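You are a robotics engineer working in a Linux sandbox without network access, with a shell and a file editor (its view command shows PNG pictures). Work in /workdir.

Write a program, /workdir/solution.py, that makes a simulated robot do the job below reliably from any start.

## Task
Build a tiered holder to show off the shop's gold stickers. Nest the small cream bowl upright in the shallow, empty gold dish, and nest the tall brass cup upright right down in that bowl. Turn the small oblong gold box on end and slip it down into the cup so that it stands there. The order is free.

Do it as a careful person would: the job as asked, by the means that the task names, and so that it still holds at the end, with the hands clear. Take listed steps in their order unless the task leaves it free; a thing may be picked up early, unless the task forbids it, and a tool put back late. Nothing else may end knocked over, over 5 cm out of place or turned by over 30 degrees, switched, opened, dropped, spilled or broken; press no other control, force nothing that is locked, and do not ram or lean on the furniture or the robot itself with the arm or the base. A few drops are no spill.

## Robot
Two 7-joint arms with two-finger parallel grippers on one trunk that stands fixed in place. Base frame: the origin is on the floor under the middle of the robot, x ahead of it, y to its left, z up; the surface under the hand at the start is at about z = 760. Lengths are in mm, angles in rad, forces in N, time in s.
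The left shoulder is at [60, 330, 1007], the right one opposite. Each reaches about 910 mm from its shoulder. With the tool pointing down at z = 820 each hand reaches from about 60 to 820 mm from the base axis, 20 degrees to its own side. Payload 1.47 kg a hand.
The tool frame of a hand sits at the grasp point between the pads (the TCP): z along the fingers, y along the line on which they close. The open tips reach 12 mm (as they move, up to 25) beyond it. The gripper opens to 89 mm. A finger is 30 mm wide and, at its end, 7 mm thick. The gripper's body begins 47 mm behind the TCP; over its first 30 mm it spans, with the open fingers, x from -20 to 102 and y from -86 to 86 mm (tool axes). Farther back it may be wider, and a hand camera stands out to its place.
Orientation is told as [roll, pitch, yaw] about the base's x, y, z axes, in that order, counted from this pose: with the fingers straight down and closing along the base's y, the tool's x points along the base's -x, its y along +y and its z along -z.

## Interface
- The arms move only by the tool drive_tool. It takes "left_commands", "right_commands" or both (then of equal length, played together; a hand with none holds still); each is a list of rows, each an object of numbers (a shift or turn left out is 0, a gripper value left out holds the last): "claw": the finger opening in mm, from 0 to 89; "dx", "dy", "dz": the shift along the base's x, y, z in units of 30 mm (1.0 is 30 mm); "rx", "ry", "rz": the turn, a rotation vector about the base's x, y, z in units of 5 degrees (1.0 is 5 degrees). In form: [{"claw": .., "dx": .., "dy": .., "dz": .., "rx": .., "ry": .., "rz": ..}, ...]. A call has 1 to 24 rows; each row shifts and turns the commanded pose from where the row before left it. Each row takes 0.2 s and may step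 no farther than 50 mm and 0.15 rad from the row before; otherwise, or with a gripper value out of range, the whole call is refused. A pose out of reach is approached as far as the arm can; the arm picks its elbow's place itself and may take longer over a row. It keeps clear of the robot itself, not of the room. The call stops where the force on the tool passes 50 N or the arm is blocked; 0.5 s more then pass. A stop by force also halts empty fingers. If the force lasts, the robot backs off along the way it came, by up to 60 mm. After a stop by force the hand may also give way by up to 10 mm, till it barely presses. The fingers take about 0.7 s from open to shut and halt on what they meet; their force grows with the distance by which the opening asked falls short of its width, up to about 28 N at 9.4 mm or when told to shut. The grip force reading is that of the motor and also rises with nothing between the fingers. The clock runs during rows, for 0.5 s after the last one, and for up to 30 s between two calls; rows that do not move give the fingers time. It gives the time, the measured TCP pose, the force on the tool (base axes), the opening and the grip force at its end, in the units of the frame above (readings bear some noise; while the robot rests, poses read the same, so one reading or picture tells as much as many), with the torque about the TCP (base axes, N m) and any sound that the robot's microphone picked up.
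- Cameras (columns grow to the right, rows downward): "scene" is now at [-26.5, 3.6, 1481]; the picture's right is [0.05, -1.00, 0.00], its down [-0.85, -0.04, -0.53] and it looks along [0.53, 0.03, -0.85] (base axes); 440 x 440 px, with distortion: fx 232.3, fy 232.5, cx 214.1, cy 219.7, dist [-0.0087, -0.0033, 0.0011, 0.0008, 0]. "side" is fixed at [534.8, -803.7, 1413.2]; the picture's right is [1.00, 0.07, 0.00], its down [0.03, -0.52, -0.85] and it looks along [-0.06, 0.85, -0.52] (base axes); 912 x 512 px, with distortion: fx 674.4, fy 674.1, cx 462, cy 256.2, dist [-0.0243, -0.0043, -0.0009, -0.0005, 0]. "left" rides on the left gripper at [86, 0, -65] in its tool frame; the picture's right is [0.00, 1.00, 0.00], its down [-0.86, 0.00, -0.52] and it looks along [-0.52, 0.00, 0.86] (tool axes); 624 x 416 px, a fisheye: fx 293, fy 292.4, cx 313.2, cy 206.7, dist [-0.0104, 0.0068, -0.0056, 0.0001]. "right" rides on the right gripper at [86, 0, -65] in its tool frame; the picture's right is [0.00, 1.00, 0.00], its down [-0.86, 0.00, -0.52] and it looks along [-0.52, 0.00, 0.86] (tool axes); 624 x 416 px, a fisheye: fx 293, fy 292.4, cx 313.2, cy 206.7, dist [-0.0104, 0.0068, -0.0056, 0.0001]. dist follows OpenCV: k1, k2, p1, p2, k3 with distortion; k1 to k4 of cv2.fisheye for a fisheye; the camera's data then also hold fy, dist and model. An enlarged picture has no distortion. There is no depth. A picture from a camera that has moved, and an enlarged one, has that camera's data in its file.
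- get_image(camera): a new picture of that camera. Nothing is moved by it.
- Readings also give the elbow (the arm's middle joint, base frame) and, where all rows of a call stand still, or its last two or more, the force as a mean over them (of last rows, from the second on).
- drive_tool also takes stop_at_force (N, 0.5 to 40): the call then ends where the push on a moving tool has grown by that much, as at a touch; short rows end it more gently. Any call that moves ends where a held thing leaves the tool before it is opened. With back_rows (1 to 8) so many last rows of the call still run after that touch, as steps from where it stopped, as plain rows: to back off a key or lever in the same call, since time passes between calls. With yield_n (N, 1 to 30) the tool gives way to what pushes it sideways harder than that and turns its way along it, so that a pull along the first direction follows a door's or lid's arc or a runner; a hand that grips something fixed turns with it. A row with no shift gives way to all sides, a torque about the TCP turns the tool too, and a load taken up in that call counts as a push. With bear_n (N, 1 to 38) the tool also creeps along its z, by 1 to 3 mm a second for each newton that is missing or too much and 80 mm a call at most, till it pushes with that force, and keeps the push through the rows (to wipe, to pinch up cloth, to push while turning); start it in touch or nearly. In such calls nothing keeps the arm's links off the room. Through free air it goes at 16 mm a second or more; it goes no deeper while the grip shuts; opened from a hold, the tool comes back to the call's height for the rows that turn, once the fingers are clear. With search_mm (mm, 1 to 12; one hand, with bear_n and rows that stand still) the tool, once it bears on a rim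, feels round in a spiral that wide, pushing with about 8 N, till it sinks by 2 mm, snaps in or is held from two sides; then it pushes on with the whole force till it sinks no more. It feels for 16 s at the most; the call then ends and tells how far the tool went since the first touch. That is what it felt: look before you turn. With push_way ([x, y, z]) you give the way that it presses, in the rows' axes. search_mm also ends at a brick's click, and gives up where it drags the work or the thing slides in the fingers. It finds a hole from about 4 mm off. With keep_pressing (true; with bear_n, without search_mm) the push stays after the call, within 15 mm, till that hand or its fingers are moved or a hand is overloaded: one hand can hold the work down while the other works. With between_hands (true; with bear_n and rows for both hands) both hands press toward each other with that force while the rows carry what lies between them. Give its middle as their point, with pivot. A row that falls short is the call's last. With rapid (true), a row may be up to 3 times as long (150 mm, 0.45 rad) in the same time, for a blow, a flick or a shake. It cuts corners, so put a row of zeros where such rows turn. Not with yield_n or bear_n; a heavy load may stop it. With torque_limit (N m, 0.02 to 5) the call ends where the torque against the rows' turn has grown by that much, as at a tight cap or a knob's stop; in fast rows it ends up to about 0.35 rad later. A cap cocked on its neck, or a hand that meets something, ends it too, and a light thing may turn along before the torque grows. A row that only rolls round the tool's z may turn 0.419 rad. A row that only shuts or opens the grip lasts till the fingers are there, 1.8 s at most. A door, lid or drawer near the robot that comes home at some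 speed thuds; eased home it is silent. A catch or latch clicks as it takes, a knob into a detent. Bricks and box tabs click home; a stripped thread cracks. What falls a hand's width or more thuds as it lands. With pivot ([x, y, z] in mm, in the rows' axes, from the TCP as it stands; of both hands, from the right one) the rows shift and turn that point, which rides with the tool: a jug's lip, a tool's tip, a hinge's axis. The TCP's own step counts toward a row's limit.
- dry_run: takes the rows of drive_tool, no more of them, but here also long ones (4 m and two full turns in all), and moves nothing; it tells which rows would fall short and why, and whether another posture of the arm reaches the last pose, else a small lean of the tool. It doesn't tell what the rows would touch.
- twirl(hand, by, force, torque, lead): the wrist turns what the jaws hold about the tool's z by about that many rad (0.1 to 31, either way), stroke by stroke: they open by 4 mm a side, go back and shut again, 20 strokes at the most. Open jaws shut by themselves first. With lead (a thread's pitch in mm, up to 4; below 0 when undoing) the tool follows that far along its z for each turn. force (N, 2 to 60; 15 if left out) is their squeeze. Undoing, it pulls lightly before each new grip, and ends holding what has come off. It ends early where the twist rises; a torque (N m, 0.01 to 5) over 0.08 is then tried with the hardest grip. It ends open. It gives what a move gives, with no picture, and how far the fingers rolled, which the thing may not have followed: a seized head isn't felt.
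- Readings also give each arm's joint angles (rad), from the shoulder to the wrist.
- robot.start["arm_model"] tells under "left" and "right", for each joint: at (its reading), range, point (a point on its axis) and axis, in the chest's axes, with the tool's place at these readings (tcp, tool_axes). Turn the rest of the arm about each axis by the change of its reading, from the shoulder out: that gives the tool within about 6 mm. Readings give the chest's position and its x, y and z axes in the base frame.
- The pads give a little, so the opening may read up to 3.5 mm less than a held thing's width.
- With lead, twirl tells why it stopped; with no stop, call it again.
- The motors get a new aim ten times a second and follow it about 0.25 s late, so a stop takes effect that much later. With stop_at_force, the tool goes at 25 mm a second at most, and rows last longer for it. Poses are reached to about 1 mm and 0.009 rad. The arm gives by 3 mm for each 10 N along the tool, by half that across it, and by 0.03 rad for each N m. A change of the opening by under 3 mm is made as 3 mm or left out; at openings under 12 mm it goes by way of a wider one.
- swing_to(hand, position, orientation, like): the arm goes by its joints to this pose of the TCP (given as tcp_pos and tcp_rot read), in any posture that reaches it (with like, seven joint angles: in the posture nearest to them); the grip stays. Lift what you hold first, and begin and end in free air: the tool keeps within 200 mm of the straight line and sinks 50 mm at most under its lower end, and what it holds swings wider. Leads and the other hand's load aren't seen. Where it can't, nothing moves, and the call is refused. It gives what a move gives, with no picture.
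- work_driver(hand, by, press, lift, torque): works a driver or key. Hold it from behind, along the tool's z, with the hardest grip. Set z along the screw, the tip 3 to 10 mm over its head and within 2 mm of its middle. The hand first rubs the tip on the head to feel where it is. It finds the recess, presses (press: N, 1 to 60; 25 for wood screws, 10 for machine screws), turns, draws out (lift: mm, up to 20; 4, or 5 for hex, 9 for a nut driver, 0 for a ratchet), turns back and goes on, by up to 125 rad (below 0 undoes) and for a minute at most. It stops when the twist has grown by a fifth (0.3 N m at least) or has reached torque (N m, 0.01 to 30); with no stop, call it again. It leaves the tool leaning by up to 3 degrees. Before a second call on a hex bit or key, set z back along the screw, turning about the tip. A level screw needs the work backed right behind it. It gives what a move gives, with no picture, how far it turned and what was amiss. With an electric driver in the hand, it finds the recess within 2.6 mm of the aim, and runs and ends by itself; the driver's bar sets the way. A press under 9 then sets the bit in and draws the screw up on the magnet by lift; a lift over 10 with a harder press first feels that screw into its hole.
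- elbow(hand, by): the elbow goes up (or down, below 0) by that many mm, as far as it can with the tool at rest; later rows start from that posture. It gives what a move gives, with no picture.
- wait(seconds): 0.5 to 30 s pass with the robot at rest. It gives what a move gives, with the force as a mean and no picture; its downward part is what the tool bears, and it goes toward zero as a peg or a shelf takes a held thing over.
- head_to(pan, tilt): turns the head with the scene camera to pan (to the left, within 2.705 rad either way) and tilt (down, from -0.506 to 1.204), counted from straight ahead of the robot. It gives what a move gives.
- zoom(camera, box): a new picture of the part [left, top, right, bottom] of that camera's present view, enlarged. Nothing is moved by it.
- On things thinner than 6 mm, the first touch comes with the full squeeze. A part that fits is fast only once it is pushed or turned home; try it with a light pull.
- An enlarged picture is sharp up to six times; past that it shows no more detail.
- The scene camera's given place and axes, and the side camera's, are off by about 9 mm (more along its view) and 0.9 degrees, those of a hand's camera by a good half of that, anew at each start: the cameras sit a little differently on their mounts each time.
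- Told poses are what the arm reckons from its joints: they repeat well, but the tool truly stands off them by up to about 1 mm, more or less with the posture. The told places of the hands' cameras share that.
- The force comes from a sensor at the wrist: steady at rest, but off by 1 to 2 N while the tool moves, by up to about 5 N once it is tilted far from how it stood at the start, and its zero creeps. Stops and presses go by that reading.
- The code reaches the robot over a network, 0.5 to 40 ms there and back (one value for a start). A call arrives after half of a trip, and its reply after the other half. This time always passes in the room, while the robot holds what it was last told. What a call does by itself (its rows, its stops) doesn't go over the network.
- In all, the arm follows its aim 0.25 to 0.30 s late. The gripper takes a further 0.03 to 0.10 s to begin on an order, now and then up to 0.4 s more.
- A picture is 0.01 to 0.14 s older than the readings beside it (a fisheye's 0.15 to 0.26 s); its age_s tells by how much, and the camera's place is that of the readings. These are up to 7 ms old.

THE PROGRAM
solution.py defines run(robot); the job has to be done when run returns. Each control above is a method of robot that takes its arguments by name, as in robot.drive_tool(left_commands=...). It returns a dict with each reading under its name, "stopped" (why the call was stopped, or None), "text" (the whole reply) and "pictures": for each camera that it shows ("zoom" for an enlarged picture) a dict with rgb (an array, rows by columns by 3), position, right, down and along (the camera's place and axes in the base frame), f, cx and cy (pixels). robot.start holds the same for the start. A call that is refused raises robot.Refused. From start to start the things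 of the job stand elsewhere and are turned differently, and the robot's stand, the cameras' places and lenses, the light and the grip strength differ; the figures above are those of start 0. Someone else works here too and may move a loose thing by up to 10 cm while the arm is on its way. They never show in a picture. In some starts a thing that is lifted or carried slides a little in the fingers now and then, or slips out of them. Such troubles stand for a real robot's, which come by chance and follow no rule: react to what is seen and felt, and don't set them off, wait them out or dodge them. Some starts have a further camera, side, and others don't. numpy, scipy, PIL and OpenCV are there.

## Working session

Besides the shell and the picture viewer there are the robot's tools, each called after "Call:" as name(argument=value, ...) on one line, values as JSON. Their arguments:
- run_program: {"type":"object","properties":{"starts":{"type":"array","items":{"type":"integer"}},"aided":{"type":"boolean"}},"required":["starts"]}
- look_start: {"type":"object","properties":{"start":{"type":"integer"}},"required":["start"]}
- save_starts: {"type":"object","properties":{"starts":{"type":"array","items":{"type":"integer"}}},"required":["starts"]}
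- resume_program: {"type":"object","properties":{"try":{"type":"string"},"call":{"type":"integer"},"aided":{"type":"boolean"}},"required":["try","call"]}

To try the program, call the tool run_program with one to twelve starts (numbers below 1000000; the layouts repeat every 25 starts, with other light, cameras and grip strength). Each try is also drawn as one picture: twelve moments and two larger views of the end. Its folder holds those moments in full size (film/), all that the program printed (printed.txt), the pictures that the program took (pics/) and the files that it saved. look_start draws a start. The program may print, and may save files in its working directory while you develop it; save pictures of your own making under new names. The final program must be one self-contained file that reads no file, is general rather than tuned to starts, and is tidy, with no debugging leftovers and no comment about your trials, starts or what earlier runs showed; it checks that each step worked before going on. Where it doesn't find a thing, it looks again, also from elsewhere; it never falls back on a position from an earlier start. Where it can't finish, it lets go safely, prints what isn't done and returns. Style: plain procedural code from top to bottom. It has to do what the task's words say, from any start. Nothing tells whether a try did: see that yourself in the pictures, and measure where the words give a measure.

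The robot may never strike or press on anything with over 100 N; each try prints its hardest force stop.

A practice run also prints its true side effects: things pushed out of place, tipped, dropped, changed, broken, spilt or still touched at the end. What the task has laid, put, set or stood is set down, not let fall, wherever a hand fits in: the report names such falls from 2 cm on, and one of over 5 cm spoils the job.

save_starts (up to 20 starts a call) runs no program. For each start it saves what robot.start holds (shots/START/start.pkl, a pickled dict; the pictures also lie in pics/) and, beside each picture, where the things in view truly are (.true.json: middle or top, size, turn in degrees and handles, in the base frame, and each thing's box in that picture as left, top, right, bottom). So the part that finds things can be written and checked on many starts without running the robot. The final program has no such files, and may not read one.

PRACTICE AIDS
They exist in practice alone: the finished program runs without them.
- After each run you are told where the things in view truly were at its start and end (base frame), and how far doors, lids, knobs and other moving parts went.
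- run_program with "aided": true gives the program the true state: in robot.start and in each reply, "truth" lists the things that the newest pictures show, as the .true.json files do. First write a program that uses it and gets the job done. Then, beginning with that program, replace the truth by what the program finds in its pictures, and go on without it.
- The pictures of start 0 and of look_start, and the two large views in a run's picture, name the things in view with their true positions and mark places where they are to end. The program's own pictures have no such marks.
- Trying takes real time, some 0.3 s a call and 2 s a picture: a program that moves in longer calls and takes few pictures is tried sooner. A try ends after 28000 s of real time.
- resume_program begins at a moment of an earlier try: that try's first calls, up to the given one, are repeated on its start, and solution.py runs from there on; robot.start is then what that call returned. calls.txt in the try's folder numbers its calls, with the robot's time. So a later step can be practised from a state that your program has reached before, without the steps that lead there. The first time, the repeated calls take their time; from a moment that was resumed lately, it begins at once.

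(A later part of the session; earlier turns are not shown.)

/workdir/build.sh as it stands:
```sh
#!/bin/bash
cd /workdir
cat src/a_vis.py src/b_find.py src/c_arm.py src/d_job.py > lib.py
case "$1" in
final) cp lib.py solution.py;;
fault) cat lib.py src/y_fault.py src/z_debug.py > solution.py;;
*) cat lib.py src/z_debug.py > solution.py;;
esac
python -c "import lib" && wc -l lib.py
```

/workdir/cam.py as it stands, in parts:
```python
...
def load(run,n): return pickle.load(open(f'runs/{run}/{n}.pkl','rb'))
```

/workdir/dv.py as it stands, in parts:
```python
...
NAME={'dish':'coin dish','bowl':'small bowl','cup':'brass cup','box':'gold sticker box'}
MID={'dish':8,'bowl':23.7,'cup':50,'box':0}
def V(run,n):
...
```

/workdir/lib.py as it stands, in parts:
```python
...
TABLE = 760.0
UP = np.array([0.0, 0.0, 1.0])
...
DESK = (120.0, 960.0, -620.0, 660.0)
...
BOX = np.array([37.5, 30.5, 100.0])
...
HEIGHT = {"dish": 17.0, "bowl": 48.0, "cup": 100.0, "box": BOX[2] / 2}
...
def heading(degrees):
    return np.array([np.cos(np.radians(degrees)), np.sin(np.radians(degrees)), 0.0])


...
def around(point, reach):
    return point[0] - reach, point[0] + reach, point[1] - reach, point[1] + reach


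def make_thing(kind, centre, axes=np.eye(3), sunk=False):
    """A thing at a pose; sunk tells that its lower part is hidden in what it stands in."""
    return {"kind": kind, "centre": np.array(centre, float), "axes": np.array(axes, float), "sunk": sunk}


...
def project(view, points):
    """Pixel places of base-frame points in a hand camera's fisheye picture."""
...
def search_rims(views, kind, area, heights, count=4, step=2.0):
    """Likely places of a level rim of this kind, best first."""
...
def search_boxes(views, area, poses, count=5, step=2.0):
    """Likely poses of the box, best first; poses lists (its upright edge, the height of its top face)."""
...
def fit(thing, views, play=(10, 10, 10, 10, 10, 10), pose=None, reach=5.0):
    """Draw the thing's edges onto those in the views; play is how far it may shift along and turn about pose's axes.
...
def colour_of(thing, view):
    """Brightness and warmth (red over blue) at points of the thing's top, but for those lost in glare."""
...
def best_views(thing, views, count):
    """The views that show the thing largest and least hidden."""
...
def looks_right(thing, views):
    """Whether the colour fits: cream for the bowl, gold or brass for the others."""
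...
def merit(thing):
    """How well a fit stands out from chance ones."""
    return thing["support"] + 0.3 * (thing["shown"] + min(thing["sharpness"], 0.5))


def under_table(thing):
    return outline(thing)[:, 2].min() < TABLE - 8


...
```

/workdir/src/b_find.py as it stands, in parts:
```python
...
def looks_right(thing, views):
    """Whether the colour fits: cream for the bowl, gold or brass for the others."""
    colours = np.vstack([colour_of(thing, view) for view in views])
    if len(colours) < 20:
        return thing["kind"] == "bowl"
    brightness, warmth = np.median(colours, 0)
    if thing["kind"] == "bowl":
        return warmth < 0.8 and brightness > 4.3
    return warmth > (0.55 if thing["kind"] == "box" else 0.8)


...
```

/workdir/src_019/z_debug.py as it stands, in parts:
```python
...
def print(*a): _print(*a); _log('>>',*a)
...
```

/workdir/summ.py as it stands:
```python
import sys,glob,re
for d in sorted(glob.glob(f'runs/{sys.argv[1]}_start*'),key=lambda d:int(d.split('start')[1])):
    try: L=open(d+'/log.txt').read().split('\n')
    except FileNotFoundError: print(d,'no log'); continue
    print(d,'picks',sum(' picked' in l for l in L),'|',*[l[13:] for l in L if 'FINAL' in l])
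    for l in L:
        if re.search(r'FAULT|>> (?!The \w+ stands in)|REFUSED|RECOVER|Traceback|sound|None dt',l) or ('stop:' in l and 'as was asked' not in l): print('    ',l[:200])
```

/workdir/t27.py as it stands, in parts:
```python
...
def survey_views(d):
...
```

Call:
run_program(starts=[305,317,328,329,331], aided=true)

```text
start 305: the program ran to its end; ended at 364 s after 239 calls; force stops 0; side effects: none; picture: runs/026_start305/film.png
truly, at the start (base frame, mm): small bowl middle [327.0, -181.0, 784.0], turned 76.0 degrees; coin dish top [380.0, -8.0, 762.0], turned -171.0 degrees; brass cup middle [416.0, 275.0, 810.0], turned -17.0 degrees; bead bowl top [327.0, -181.0, 765.0], turned 76.0 degrees; gold sticker box middle [817.0, 83.0, 775.0], turned -92.0 degrees; brass cup top [416.0, 275.0, 764.0], turned -17.0 degrees; wooden rubber stamp middle [490.0, -100.0, 799.0], turned -90.0 degrees; sticker pack middle [496.0, 245.0, 817.0], turned -90.0 degrees; sticker pack middle [524.0, 250.0, 819.0], turned -90.0 degrees; sticker pack middle [538.0, 255.0, 821.0], turned -90.0 degrees; sticker pack middle [552.0, 263.0, 817.0], turned -90.0 degrees; sticker pack middle [582.0, 232.0, 825.0], turned -90.0 degrees; coin dish middle [380.0, -8.0, 769.0], turned -171.0 degrees; sticker pack middle [566.0, 248.0, 817.0], turned -90.0 degrees; ink pad middle [540.0, -230.0, 768.0], turned -90.0 degrees; sticker pack middle [595.0, 245.0, 819.0], turned -90.0 degrees
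truly, at the end (base frame, mm): small bowl middle [380.0, -6.0, 788.0], turned 118.0 degrees; coin dish top [380.0, -8.0, 762.0], turned -171.0 degrees; brass cup middle [380.0, -6.0, 831.0], turned -20.0 degrees; bead bowl top [380.0, -6.0, 769.0], turned 118.0 degrees; gold sticker box middle [381.0, -4.0, 835.0], turned -31.0 degrees; brass cup top [380.0, -6.0, 785.0], turned -20.0 degrees; wrapping cloth middle [339.0, -581.0, 760.0], its own corners [[183.0, -422.0, 761.0], [181.0, -725.0, 761.0], [485.0, -733.0, 761.0], [487.0, -431.0, 761.0]], 100% lying open; postal scale tare button middle [529.0, -655.0, 779.0], slid to -0.0 (shut 0.0, open 2.0); eraser middle [485.0, 775.0, 766.0], turned -20.0 degrees; polishing block middle [400.0, 850.0, 786.0], turned -90.0 degrees; backing card middle [540.0, -360.0, 761.0], turned -92.0 degrees; sticker pack middle [496.0, 245.0, 817.0], turned -90.0 degrees; postal scale middle [615.0, -600.0, 769.0], turned -90.0 degrees
truly, parts that move: stamp frame slides from 0 (shut) to 14 (open) mm: -0 at the start, -0 to -0 on the way, -0 at the end; wrapping drawer slides from 0 (shut) to 300 (open) mm: 0 at the start, 0 to 0 on the way, 0 at the end; postal scale tare button slides from 0 (shut) to 2 (open) mm: -0 at the start, -0 to -0 on the way, -0 at the end; tape drawer slides from 0 (shut) to 300 (open) mm: 0 at the start, 0 to 0 on the way, 0 at the end
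While working on the bowl: the bowl is no longer where it was
While working on the box: stopped in row 4 (left hand): the held thing left the tool; the commanded pose is now the measured one
The bowl stands in the dish.
The cup stands in the bowl.
The box stands in the cup.

start 317: the program ran to its end; ended at 448 s after 276 calls; force stops 0; side effects: none; picture: runs/026_start317/film.png
truly, at the start (base frame, mm): small bowl middle [383.0, -115.0, 784.0], turned -88.0 degrees; coin dish top [327.0, 119.0, 762.0], turned 134.0 degrees; brass cup middle [369.0, 361.0, 810.0], turned 73.0 degrees; bead bowl top [383.0, -115.0, 765.0], turned -88.0 degrees; gold sticker box middle [817.0, 83.0, 775.0], turned -92.0 degrees; brass cup top [369.0, 361.0, 764.0], turned 73.0 degrees; wooden rubber stamp middle [490.0, -100.0, 799.0], turned -90.0 degrees; sticker pack middle [496.0, 245.0, 817.0], turned -90.0 degrees; sticker pack middle [524.0, 250.0, 819.0], turned -90.0 degrees; sticker pack middle [538.0, 255.0, 821.0], turned -90.0 degrees; sticker pack middle [552.0, 263.0, 817.0], turned -90.0 degrees; sticker pack middle [566.0, 248.0, 817.0], turned -90.0 degrees; ink pad middle [540.0, -230.0, 768.0], turned -90.0 degrees; sticker pack middle [582.0, 232.0, 825.0], turned -90.0 degrees; kraft card middle [500.0, 30.0, 760.0], turned -93.0 degrees; sticker pack middle [595.0, 245.0, 819.0], turned -90.0 degrees
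truly, at the end (base frame, mm): small bowl middle [328.0, 120.0, 788.0], turned -85.0 degrees; coin dish top [327.0, 119.0, 762.0], turned 134.0 degrees; brass cup middle [328.0, 119.0, 831.0], turned 74.0 degrees; bead bowl top [328.0, 120.0, 769.0], turned -85.0 degrees; gold sticker box middle [327.0, 117.0, 835.0], turned 14.0 degrees; brass cup top [329.0, 121.0, 785.0], turned 74.0 degrees; wrapping cloth middle [339.0, -581.0, 760.0], its own corners [[183.0, -422.0, 761.0], [181.0, -725.0, 761.0], [485.0, -733.0, 761.0], [487.0, -431.0, 761.0]], 100% lying open; postal scale tare button middle [529.0, -655.0, 779.0], slid to -0.0 (shut 0.0, open 2.0); eraser middle [485.0, 775.0, 766.0], turned -20.0 degrees; polishing block middle [400.0, 850.0, 786.0], turned -90.0 degrees; backing card middle [540.0, -360.0, 761.0], turned -92.0 degrees; sticker pack middle [496.0, 245.0, 817.0], turned -90.0 degrees; box lid middle [265.0, 935.0, 857.0], turned -87.0 degrees; postal scale middle [615.0, -600.0, 769.0], turned -90.0 degrees
truly, parts that move: stamp frame slides from 0 (shut) to 14 (open) mm: -0 at the start, -0 to -0 on the way, -0 at the end; wrapping drawer slides from 0 (shut) to 300 (open) mm: 0 at the start, 0 to 0 on the way, 0 at the end; postal scale tare button slides from 0 (shut) to 2 (open) mm: -0 at the start, -0 to -0 on the way, -0 at the end; tape drawer slides from 0 (shut) to 300 (open) mm: 0 at the start, 0 to 0 on the way, 0 at the end; card drawer slides from 0 (shut) to 300 (open) mm: 0 at the start, 0 to 0 on the way, 0 at the end
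While working on the bowl: the bowl is no longer where it was
While working on the box: stopped in row 9 (left hand): the held thing left the tool; the commanded pose is now the measured one
The bowl stands in the dish.
The cup stands in the bowl.
The box stands in the cup.

start 328: the program ran to its end; ended at 300 s after 190 calls; force stops 0; side effects: none; picture: runs/026_start328/film.png
truly, at the start (base frame, mm): small bowl middle [290.0, -234.0, 784.0], turned -164.0 degrees; coin dish top [356.0, -3.0, 762.0], turned 154.0 degrees; brass cup middle [322.0, 244.0, 810.0], turned -34.0 degrees; bead bowl top [290.0, -234.0, 765.0], turned -164.0 degrees; gold sticker box middle [817.0, 33.0, 775.0], turned -92.0 degrees; brass cup top [322.0, 244.0, 764.0], turned -34.0 degrees; sticker pack middle [496.0, 195.0, 817.0], turned -90.0 degrees; sticker pack middle [524.0, 200.0, 819.0], turned -90.0 degrees; sticker pack middle [538.0, 205.0, 821.0], turned -90.0 degrees; sticker pack middle [552.0, 213.0, 817.0], turned -90.0 degrees; sticker pack middle [566.0, 198.0, 817.0], turned -90.0 degrees; sticker pack middle [582.0, 182.0, 825.0], turned -90.0 degrees; sticker pack middle [595.0, 195.0, 819.0], turned -90.0 degrees; sticker pack middle [609.0, 184.0, 822.0], turned -90.0 degrees; clear tray middle [552.0, 198.0, 785.0], turned -90.0 degrees; wooden rubber stamp middle [490.0, -150.0, 799.0], turned -90.0 degrees
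truly, at the end (base frame, mm): small bowl middle [355.0, 1.0, 788.0], turned -165.0 degrees; coin dish top [356.0, -3.0, 762.0], turned 154.0 degrees; brass cup middle [355.0, 1.0, 831.0], turned -32.0 degrees; bead bowl top [355.0, 1.0, 769.0], turned -165.0 degrees; gold sticker box middle [354.0, 1.0, 835.0], turned -151.0 degrees; brass cup top [355.0, 1.0, 785.0], turned -32.0 degrees; wrapping cloth middle [339.0, -631.0, 760.0], its own corners [[183.0, -472.0, 761.0], [181.0, -775.0, 761.0], [485.0, -783.0, 761.0], [487.0, -481.0, 761.0]], 100% lying open; polishing block middle [400.0, 800.0, 786.0], turned -90.0 degrees; box lid middle [265.0, 885.0, 857.0], turned -87.0 degrees; eraser middle [485.0, 725.0, 766.0], turned -20.0 degrees; postal scale tare button middle [529.0, -705.0, 779.0], slid to -0.0 (shut 0.0, open 2.0); backing card middle [540.0, -410.0, 761.0], turned -92.0 degrees; gift box middle [265.0, 885.0, 808.0], turned -87.0 degrees; card drawer middle [380.0, 683.0, 659.0], slid to 0.0 (shut 0.0, open 300.0)
truly, parts that move: card drawer slides from 0 (shut) to 300 (open) mm: 0 at the start, 0 to 0 on the way, 0 at the end; stamp frame slides from 0 (shut) to 14 (open) mm: -0 at the start, -0 to -0 on the way, -0 at the end; wrapping drawer slides from 0 (shut) to 300 (open) mm: 0 at the start, 0 to 0 on the way, 0 at the end; postal scale tare button slides from 0 (shut) to 2 (open) mm: -0 at the start, -0 to -0 on the way, -0 at the end; tape drawer slides from 0 (shut) to 300 (open) mm: 0 at the start, 0 to 0 on the way, 0 at the end
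The bowl stands in the dish.
The cup stands in the bowl.
The box stands in the cup.

start 329: the program ran to its end; ended at 300 s after 190 calls; force stops 0; side effects: none; picture: runs/026_start329/film.png
truly, at the start (base frame, mm): small bowl middle [298.0, -125.0, 784.0], turned 119.0 degrees; coin dish top [242.0, 107.0, 762.0], turned -16.0 degrees; brass cup middle [409.0, 211.0, 810.0], turned 173.0 degrees; bead bowl top [298.0, -125.0, 765.0], turned 119.0 degrees; gold sticker box middle [817.0, 83.0, 775.0], turned -92.0 degrees; brass cup top [409.0, 211.0, 764.0], turned 173.0 degrees; sticker pack middle [496.0, 245.0, 817.0], turned -90.0 degrees; sticker pack middle [524.0, 250.0, 819.0], turned -90.0 degrees; sticker pack middle [538.0, 255.0, 821.0], turned -90.0 degrees; sticker pack middle [552.0, 263.0, 817.0], turned -90.0 degrees; sticker pack middle [582.0, 232.0, 825.0], turned -90.0 degrees; sticker pack middle [566.0, 248.0, 817.0], turned -90.0 degrees; wooden rubber stamp middle [490.0, -100.0, 799.0], turned -90.0 degrees; sticker pack middle [595.0, 245.0, 819.0], turned -90.0 degrees; sticker pack middle [609.0, 234.0, 822.0], turned -90.0 degrees; clear tray middle [552.0, 248.0, 785.0], turned -90.0 degrees
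truly, at the end (base frame, mm): small bowl middle [243.0, 109.0, 788.0], turned 122.0 degrees; coin dish top [242.0, 107.0, 762.0], turned -16.0 degrees; brass cup middle [242.0, 109.0, 831.0], turned 174.0 degrees; bead bowl top [243.0, 109.0, 769.0], turned 122.0 degrees; gold sticker box middle [240.0, 111.0, 835.0], turned -172.0 degrees; brass cup top [243.0, 108.0, 785.0], turned 174.0 degrees; wrapping cloth middle [339.0, -581.0, 760.0], its own corners [[183.0, -422.0, 761.0], [181.0, -725.0, 761.0], [485.0, -733.0, 761.0], [487.0, -431.0, 761.0]], 100% lying open; postal scale tare button middle [529.0, -655.0, 779.0], slid to -0.0 (shut 0.0, open 2.0); eraser middle [485.0, 775.0, 766.0], turned -20.0 degrees; polishing block middle [400.0, 850.0, 786.0], turned -90.0 degrees; backing card middle [540.0, -360.0, 761.0], turned -92.0 degrees; sticker pack middle [496.0, 245.0, 817.0], turned -90.0 degrees; box lid middle [265.0, 935.0, 857.0], turned -87.0 degrees; postal scale middle [615.0, -600.0, 769.0], turned -90.0 degrees
truly, parts that move: stamp frame slides from 0 (shut) to 14 (open) mm: -0 at the start, -0 to -0 on the way, -0 at the end; wrapping drawer slides from 0 (shut) to 300 (open) mm: 0 at the start, 0 to 0 on the way, 0 at the end; postal scale tare button slides from 0 (shut) to 2 (open) mm: -0 at the start, -0 to -0 on the way, -0 at the end; tape drawer slides from 0 (shut) to 300 (open) mm: 0 at the start, 0 to 0 on the way, 0 at the end
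The bowl stands in the dish.
The cup stands in the bowl.
The box stands in the cup.

start 331: the program ran to its end; ended at 327 s after 213 calls; force stops 0; side effects: none; picture: runs/026_start331/film.png
truly, at the start (base frame, mm): small bowl middle [307.0, -253.0, 784.0], turned 72.0 degrees; coin dish top [339.0, 16.0, 762.0], turned -6.0 degrees; brass cup middle [266.0, 180.0, 810.0], turned 75.0 degrees; bead bowl top [307.0, -253.0, 765.0], turned 72.0 degrees; gold sticker box middle [817.0, 33.0, 775.0], turned -92.0 degrees; brass cup top [266.0, 180.0, 764.0], turned 75.0 degrees; wooden rubber stamp middle [490.0, -150.0, 799.0], turned -90.0 degrees; ink pad middle [540.0, -280.0, 768.0], turned -90.0 degrees; kraft card middle [500.0, -20.0, 760.0], turned -93.0 degrees; coin dish middle [339.0, 16.0, 769.0], turned -6.0 degrees; sticker pack middle [496.0, 195.0, 817.0], turned -90.0 degrees; sticker pack middle [524.0, 200.0, 819.0], turned -90.0 degrees; greeting card box middle [699.0, -98.0, 793.0], turned -90.0 degrees; sticker pack middle [538.0, 205.0, 821.0], turned -90.0 degrees; sticker pack middle [552.0, 213.0, 817.0], turned -90.0 degrees; greeting card box middle [699.0, -98.0, 771.0], turned -90.0 degrees
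truly, at the end (base frame, mm): small bowl middle [339.0, 14.0, 788.0], turned 71.0 degrees; coin dish top [339.0, 16.0, 762.0], turned -6.0 degrees; brass cup middle [339.0, 15.0, 831.0], turned 76.0 degrees; bead bowl top [339.0, 14.0, 769.0], turned 71.0 degrees; gold sticker box middle [338.0, 21.0, 835.0], turned -12.0 degrees; brass cup top [340.0, 13.0, 785.0], turned 76.0 degrees; wrapping cloth middle [339.0, -631.0, 760.0], its own corners [[183.0, -472.0, 761.0], [181.0, -775.0, 761.0], [485.0, -783.0, 761.0], [487.0, -481.0, 761.0]], 100% lying open; eraser middle [485.0, 725.0, 766.0], turned -20.0 degrees; postal scale tare button middle [529.0, -705.0, 779.0], slid to -0.0 (shut 0.0, open 2.0); backing card middle [540.0, -410.0, 761.0], turned -92.0 degrees; card drawer middle [380.0, 683.0, 659.0], slid to 0.0 (shut 0.0, open 300.0)
truly, parts that move: stamp frame slides from 0 (shut) to 14 (open) mm: -0 at the start, -0 to -0 on the way, -0 at the end; wrapping drawer slides from 0 (shut) to 300 (open) mm: 0 at the start, 0 to 0 on the way, 0 at the end; postal scale tare button slides from 0 (shut) to 2 (open) mm: -0 at the start, -0 to -0 on the way, -0 at the end; tape drawer slides from 0 (shut) to 300 (open) mm: 0 at the start, 0 to 0 on the way, 0 at the end; card drawer slides from 0 (shut) to 300 (open) mm: 0 at the start, 0 to 0 on the way, 0 at the end
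While working on the cup: the cup is no longer where it was
The bowl stands in the dish.
The cup stands in the bowl.
The box stands in the cup.
```

```bash
cd /workdir && ./build.sh final >/dev/null; python summ.py 026 | grep -v '>>\|stop:' | cut -c1-200; grep -h -A2 RECOVER runs/026_*/log.txt | grep recognise | cut -c1-170
```

```text
runs/026_start305 picks 5 | {'dish': ([380.0, -8.0, 769.0], 0), 'bowl': ([380.0, -6.0, 788.0], 0), 'cup': ([380.0, -6.0, 831.0], 0), 'box': ([381.0, -4.0, 835.0], 90)}
       97.3 RECOVER right [ 373.9 -141.1  872.7] [309.9  -0.1 -11.9] w 30.4 q [ 0.6 -0.1 -0.   2.4 -0.   1.  -1.7]
      247.1 RECOVER left [340.2 199.7 955. ] [217.7  -7.   -0.2] w 0.0 q [ 0.4 -0.5 -0.   2.5  0.1  1.2  1. ]
runs/026_start317 picks 5 | {'dish': ([327.0, 119.0, 769.0], 0), 'bowl': ([328.0, 120.0, 788.0], 0), 'cup': ([328.0, 119.0, 831.0], 2), 'box': ([327.0, 117.0, 835.0], 91)}
       98.6 RECOVER right [395.6 -57.1 872.9] [169.6  -0.1  12. ] w 30.4 q [ 0.7  0.1  0.   2.2 -0.1  1.   1. ]
      247.2 RECOVER left [372.6 369.9 874.4] [232.4 -44.3   0.2] w 0.0 q [-0.   0.2 -0.4  2.2  0.4  1.5  0.3]
      257.6 recognise [37, 38] None dt 13.78
      280.0 recognise [39, 40] None dt 10.33
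runs/026_start328 picks 4 | {'dish': ([356.0, -3.0, 769.0], 0), 'bowl': ([355.0, 1.0, 788.0], 0), 'cup': ([355.0, 1.0, 831.0], 1), 'box': ([354.0, 1.0, 835.0], 90)}
runs/026_start329 picks 4 | {'dish': ([242.0, 107.0, 769.0], 0), 'bowl': ([243.0, 109.0, 788.0], 0), 'cup': ([242.0, 109.0, 831.0], 2), 'box': ([240.0, 111.0, 835.0], 89)}
runs/026_start331 picks 4 | {'dish': ([339.0, 16.0, 769.0], 0), 'bowl': ([339.0, 14.0, 788.0], 0), 'cup': ([339.0, 15.0, 831.0], 3), 'box': ([338.0, 21.0, 835.0], 93)}
      150.3 RECOVER left [304.1 166.2 915.8] [70.3 -0.2  0.3] w 29.6 q [ 0.6 -0.6 -0.   2.7 -0.   1.  -1.3]
 106.3 recognise [20, 21] bowl [ 285.8 -267.2  808.1] lean 0.0 sup 0.95 shown 0.92 | err [0.8 0.8 0.4] true tilt 0 z [760.0, 809.0] dt 0.61
 116.9 recognise [22, 23] bowl [ 286.8 -268.1  809.8] lean 1.8 sup 1.00 shown 0.96 | err [ 1.  -0.1  2.1] true tilt 0 z [760.0, 809.0] dt 0.58
 255.7 recognise [37, 38] box [286.7 160.2 777.6] lean 88.7 sup 0.99 shown 1.00 | err [-0.3  1.2  2.6] true tilt 0 z [760.0, 791.0] dt 2.19
 106.3 recognise [20, 21] bowl [338.2 -92.5 809.8] lean 1.6 sup 1.00 shown 0.95 | err [ 0.8 -1.   2.1] true tilt 0 z [760.0, 809.0] dt 0.54
 114.9 recognise [22, 23] bowl [338.3 -91.3 810. ] lean 1.4 sup 0.99 shown 0.97 | err [ 0.7 -0.5  2.3] true tilt 0 z [760.0, 809.0] dt 0.65
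 257.6 recognise [37, 38] None dt 13.78
 158.5 recognise [26, 27] cup [232.7 125.5 859. ] lean 0.5 sup 1.00 shown 1.00 | err [ 0.7 -1.  -0.9] true tilt 0 z [760.0, 860.0] dt 0.62
 167.5 recognise [28, 29] cup [233.1 125.6 859.8] lean 0.3 sup 1.00 shown 0.99 | err [ 0.9 -1.2 -0.2] true tilt 0 z [760.0, 860.0] dt 0.88
```

```bash
cd /workdir && awk '$1>236 && $1<400' runs/026_start317/log.txt | cut -c1-190; cat > t44.py <<'EOF'
from dv import *
ims=[]
for n in (37,38,39,40):
    v=V('026_start317',n); print(n,v['T'][NAME['box']],v['pose'][0])
    ims.append(v['picture']['rgb'][:,:,::-1])
cv2.imwrite('v/a.png',np.vstack([np.hstack(ims[:2]),np.hstack(ims[2:])]))
EOF
python t44.py
```

```text
 245.1   stop: stopped in row 9 (left hand): the held thing left the tool; the commanded pose is now the 
 247.2 >> While working on the box: stopped in row 9 (left hand): the held thing left the tool; the commanded pose is now the measured one
 247.2 RECOVER left [372.6 369.9 874.4] [232.4 -44.3   0.2] w 0.0 q [-0.   0.2 -0.4  2.2  0.4  1.5  0.3]
 247.2 let go left [372.6 369.9 874.4] [232.4 -44.3   0.2] w 0.0 q [-0.   0.2 -0.4  2.2  0.4  1.5  0.3] foot [368.3 363.9 807.8] F [0.7, 0.1, -0.6]
 257.6 recognise [37, 38] None dt 13.78
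 280.0 recognise [39, 40] None dt 10.33
 322.2 recognise [41, 42, 43] box [335.7 340.4 775.6] lean 89.2 sup 1.00 shown 1.00 | err [-0.3  1.4  0.6] true tilt 0 z [760.0, 791.0] dt 8.98
 338.8 recognise [49, 50] box [335.4 339.5 775.2] lean 89.2 sup 1.00 shown 1.00 | err [-0.6  0.5  0.2] true tilt 0 z [760.0, 791.0] dt 2.04
 338.8 examined box ['bowl', 'cup'] dish [328.  120.5 777.7] s0.30 bowl [327.7 121.1 812.7] s0.87 cup [326.3 118.8 881.4] s0.86 box [335.4 339.5 775.2] s0.86
 364.2 picked left [346.  349.4 791.5] [44.1 37.8  0.4] w 37.1 q [-0.1  0.2 -0.2  2.4  0.3  1.2 -2.9] box [335.8 339.1 775.3] lean 90.0 sup 1.00 shown 1.00 | err [-0.2  0.1  0.3] true tilt 0
 373.7 carried left [365.4 334.4 938.7] [103.8 -52.1   0. ] w 37.1 q [-0.5 -0.1  1.   2.4 -0.6  1.5 -0.7] dt 0.31
 374.7 held 52 box [361.3 351.2 923.2] lean 0.3 sup 0.94 shown 0.58 | err [-0.7  1.2  1.2] true tilt 90 z [872.0, 973.0]
 384.9   stop: stopped in row 5 (left hand): the force on the tool changed by as much as was asked; the c
 386.4 let go left [363.5 333.7 826.6] [103.8 -52.2   0. ] w 37.1 q [-0.5  0.3  1.   2.4 -0.8  1.5 -0.3] foot [360.  350.5 761.2] F [0.1, -0.2, 0.1]
 397.0 recognise [53, 54] box [359.9 349.  810.8] lean 0.4 sup 0.97 shown 1.00 | err [-0.1 -0.   0.8] true tilt 90 z [760.0, 860.0] dt 2.24
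 397.0 examined box ['bowl', 'cup'] dish [328.  120.5 777.7] s0.30 bowl [327.7 121.1 812.7] s0.87 cup [326.3 118.8 881.4] s0.86 box [359.9 349.  810.8] s0.66
37 {'name': 'gold sticker box', 'centre': [336.0, 339.0, 775.0], 'size': [38.0, 100.0, 31.0], 'yaw': -46.0, 'tilt': 0, 'foot_top_z': [760.0, 791.0]} [348.7 342.6 973.8]
38 {'name': 'gold sticker box', 'centre': [336.0, 339.0, 775.0], 'size': [38.0, 100.0, 31.0], 'yaw': -46.0, 'tilt': 0, 'foot_top_z': [760.0, 791.0]} [331.4 516.2 972.9]
39 {'name': 'gold sticker box', 'centre': [336.0, 339.0, 775.0], 'size': [38.0, 100.0, 31.0], 'yaw': -46.0, 'tilt': 0, 'foot_top_z': [760.0, 791.0]} [345.4 313.3 957.1]
40 {'name': 'gold sticker box', 'centre': [336.0, 339.0, 775.0], 'size': [38.0, 100.0, 31.0], 'yaw': -46.0, 'tilt': 0, 'foot_top_z': [760.0, 791.0]} [519.9 299.3 956.9]
```

View /workdir/v/a.png

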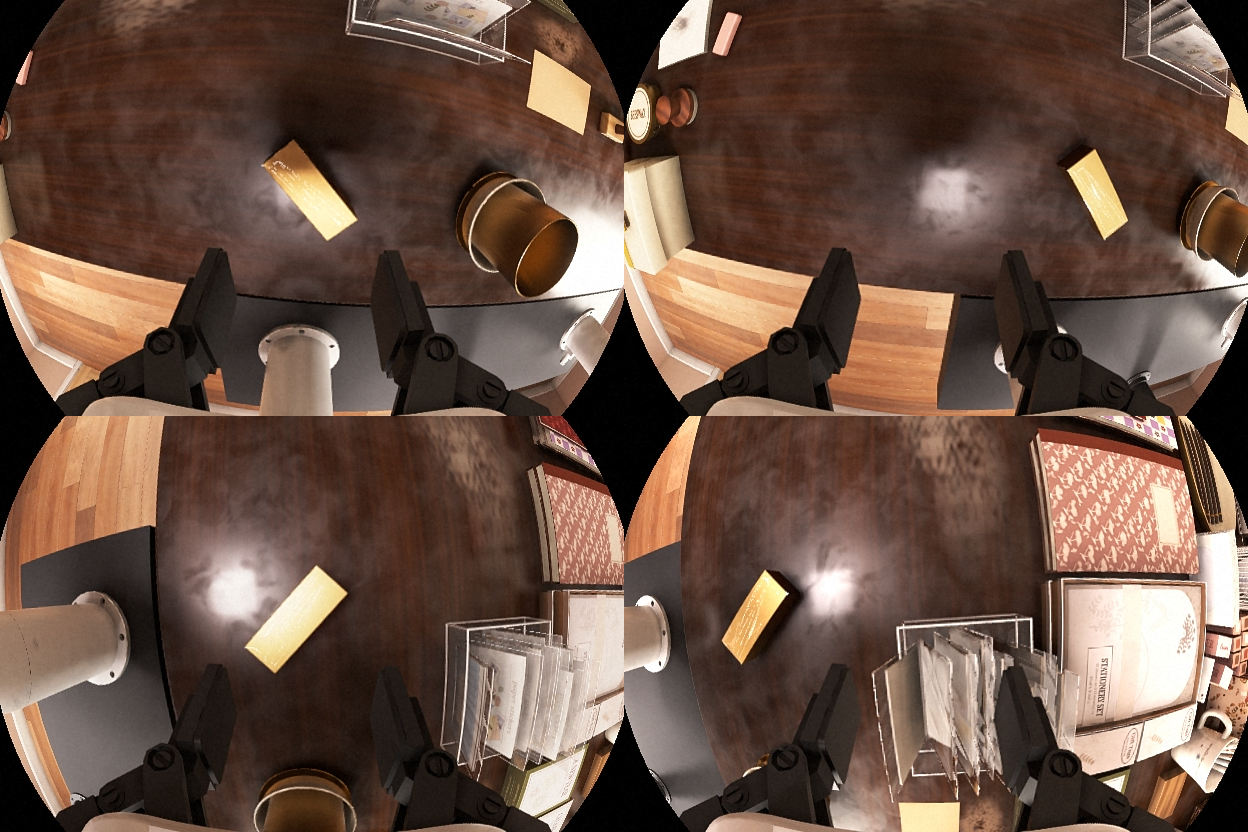

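```bash
cd /workdir && cat > t45.py <<'EOF'
from dv import *
for ns in ((37,38),(39,40),(49,50)):
    vs=[V('026_start317',n) for n in ns]; t=vs[0]['T'][NAME['box']]
    g=make_thing('box',t['centre'],np.column_stack([heading(t['yaw']),UP,np.cross(heading(t['yaw']),UP)]))
    f=fit(g,vs); print(ns,'support %.2f shown %.2f sharp %.2f'%(f['support'],f['shown'],f['sharpness']),looks_right(f,vs))
    for v in vs:
        c=colour_of(f,v); px=project(v,(f['centre']+15*UP)[None])[0].astype(int)
        print('   ',len(c),np.round(np.percentile(c,[25,50,75,90],axis=0).T,2).tolist(),v['picture']['rgb'][px[1],px[0]])
EOF
python t45.py
```

```text
(37, 38) support 0.95 shown 1.00 sharp 0.90 False
    74 [[5.35, 5.51, 5.55, 5.56], [0.29, 0.47, 0.73, 1.02]] [250 231 164]
    80 [[5.47, 5.5, 5.51, 5.52], [0.42, 0.47, 0.55, 0.62]] [240 218 161]
(39, 40) support 1.00 shown 1.00 sharp 0.92 False
    78 [[5.5, 5.52, 5.54, 5.55], [0.16, 0.27, 0.37, 0.45]] [248 238 203]
    80 [[5.38, 5.4, 5.48, 5.53], [0.6, 0.71, 0.78, 0.82]] [237 177 103]
(49, 50) support 1.00 shown 1.00 sharp 0.88 True
    43 [[5.51, 5.52, 5.54, 5.55], [0.42, 0.51, 0.59, 0.7]] [255 248 176]
    80 [[5.29, 5.4, 5.49, 5.53], [0.51, 0.68, 0.78, 0.83]] [255 232 165]
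```

```bash
cd /workdir && cat > t46.py <<'EOF'
from dv import *
from t27 import survey_views
import multiprocessing as mp
def rec(kind,f,near,ok,src):
    c=np.vstack([colour_of(f,v) for v in near])
    return dict(kind=kind,ok=ok,src=src,sup=f['support'],merit=merit(f),c=c.astype('f2'),centre=f['centre'])
def one(d):
    run=d.split('/')[1]; out=[]
    views,T=survey_views(d)
    for k in HEIGHT:
        for g in (search_boxes(views,DESK,[(1,TABLE+BOX[1])],10) if k=='box' else search_rims(views,k,DESK,[TABLE+HEIGHT[k]+2],6)):
            near=best_views(g,views,3); f=fit(g,near)
            if f['support']>0.72 and not under_table(f):
                out.append(rec(k,f,near,np.linalg.norm(f['centre']-f['axes'][:,2]*MID[k]-T[NAME[k]]['centre'])<12,run+' survey'))
    for l in open(d+'/log.txt'):
        m=re.search(r'recognise \[(\d+), (\d+)\] (\w+) \[(.*?)\] lean ([\d.]+)',l)
        if m:
            vs=[V(run,int(m[1])),V(run,int(m[2]))]; k=m[3]; c=np.array(m[4].split(),float)
            if k=='box':
                gs=search_boxes(vs,around(c,70),[(1,c[2]+BOX[1]/2)] if float(m[5])>45 else [(2,c[2]+50)],1)
                if not gs: continue
                g=gs[0]
            else: g=make_thing(k,c)
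            f=fit(g,vs)
            if np.linalg.norm(f['centre']-c)<6: out.append(rec(k,f,vs,True,run+' %s'%m[1]))
    return out
if __name__=='__main__':
    D=[d for d in sorted(glob.glob('runs/02[036]_*')+glob.glob('runs/01[5-8]_*')) if glob.glob(d+'/v014.pkl')]
    with mp.Pool(2) as p: R=sum(p.map(one,D,1),[])
    pickle.dump(R,open('col.pkl','wb'))
EOF
export OMP_NUM_THREADS=1 OPENBLAS_NUM_THREADS=1; time timeout 575 python t46.py; cat > t47.py <<'EOF'
import pickle,numpy as np
R=[r for r in pickle.load(open('col.pkl','rb')) if len(r['c'])>=20]
for k in ('dish','bowl','cup','box'):
    for ok in (True,False):
        A=np.array([[np.median(r['c'][:,0].astype(float)),*np.percentile(r['c'][:,1].astype(float),[50,75]),r['merit']] for r in R if r['kind']==k and r['ok']==ok]).reshape(-1,4)
        if len(A)==0: print(k,ok,0); continue
        q=[0,3,50,100] if ok else [0,50,90,100]
        print(k,ok,len(A),*['%s %s'%(n,np.percentile(A[:,i],q).round(2).tolist()) for i,n in enumerate(('bright','w50','w75','merit'))])
print('false boxes with w75>0.5')
for r in R:
    c=r['c'].astype(float)
    if r['kind']=='box' and not r['ok'] and np.percentile(c[:,1],75)>0.5: print('  ',r['src'],r['centre'].round(),round(r['merit'],2),np.median(c,0).round(2),np.percentile(c[:,1],75).round(2))
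EOF
python t47.py | head -40
```

```text
dish True 106 bright [4.18, 4.24, 4.63, 5.32] w50 [0.27, 1.16, 1.28, 1.47] w75 [0.32, 1.22, 1.35, 1.51] merit [0.82, 1.28, 1.39, 1.45]
dish False 48 bright [4.32, 5.05, 5.28, 5.51] w50 [0.02, 0.37, 0.46, 0.54] w75 [0.04, 0.42, 0.5, 0.57] merit [0.92, 1.42, 1.45, 1.45]
bowl True 179 bright [4.57, 4.74, 5.14, 5.46] w50 [0.15, 0.18, 0.38, 0.56] w75 [0.2, 0.25, 0.43, 0.61] merit [1.36, 1.38, 1.44, 1.45]
bowl False 8 bright [4.29, 5.04, 5.38, 5.53] w50 [0.14, 0.21, 0.4, 0.43] w75 [0.17, 0.53, 0.73, 0.76] merit [0.93, 1.01, 1.12, 1.16]
cup True 159 bright [3.41, 3.53, 3.87, 4.4] w50 [1.03, 1.09, 1.27, 1.59] w75 [1.14, 1.24, 1.43, 1.84] merit [1.26, 1.33, 1.42, 1.45]
cup False 1 bright [4.86, 4.86, 4.86, 4.86] w50 [0.22, 0.22, 0.22, 0.22] w75 [0.28, 0.28, 0.28, 0.28] merit [1.1, 1.1, 1.1, 1.1]
box True 208 bright [4.52, 4.64, 5.04, 5.48] w50 [0.59, 0.66, 0.83, 1.12] w75 [0.73, 0.78, 0.91, 1.14] merit [1.29, 1.34, 1.43, 1.45]
box False 13 bright [3.73, 4.52, 4.96, 5.04] w50 [0.23, 0.52, 0.95, 1.03] w75 [0.28, 0.67, 0.97, 1.05] merit [1.02, 1.06, 1.18, 1.29]
false boxes with w75>0.5
   016_start220 survey [709. 532. 775.] 1.02 [4.27 1.03] 1.05
   016_start230 survey [887. 492. 785.] 1.03 [4.26 0.58] 0.72
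   017_start238 survey [885.  -1. 782.] 1.16 [4.87 0.85] 0.86
   017_start238 survey [882.  -1. 779.] 1.18 [4.83 0.82] 0.86
   023_start312 survey [703. 574. 785.] 1.05 [4.43 0.96] 0.98
   023_start316 survey [881.  -1. 778.] 1.06 [4.64 0.91] 0.94
   026_start317 survey [899. 505. 789.] 1.11 [4.52 0.52] 0.67
real	8m21.716s
user	15m55.711s
sys	0m26.199s
```

```bash
cd /workdir && python - <<'EOF'
p='src/b_find.py'; s=open(p).read()
old='''    brightness, warmth = np.median(colours, 0)
'''
new='''    # Highlights wash the colour out, so it is judged by the warmer part of the surface.
    brightness, warmth = np.median(colours[:, 0]), np.percentile(colours[:, 1], 75)
'''
assert old in s
open(p,'w').write(s.replace(old,new))
EOF
./build.sh final && python t45.py | grep support && cp solution.py final_027.py && awk 'length>120' solution.py | wc -l
```

```text
1161 lib.py
(37, 38) support 0.95 shown 1.00 sharp 0.90 True
(39, 40) support 1.00 shown 1.00 sharp 0.92 True
(49, 50) support 1.00 shown 1.00 sharp 0.88 True
0
```

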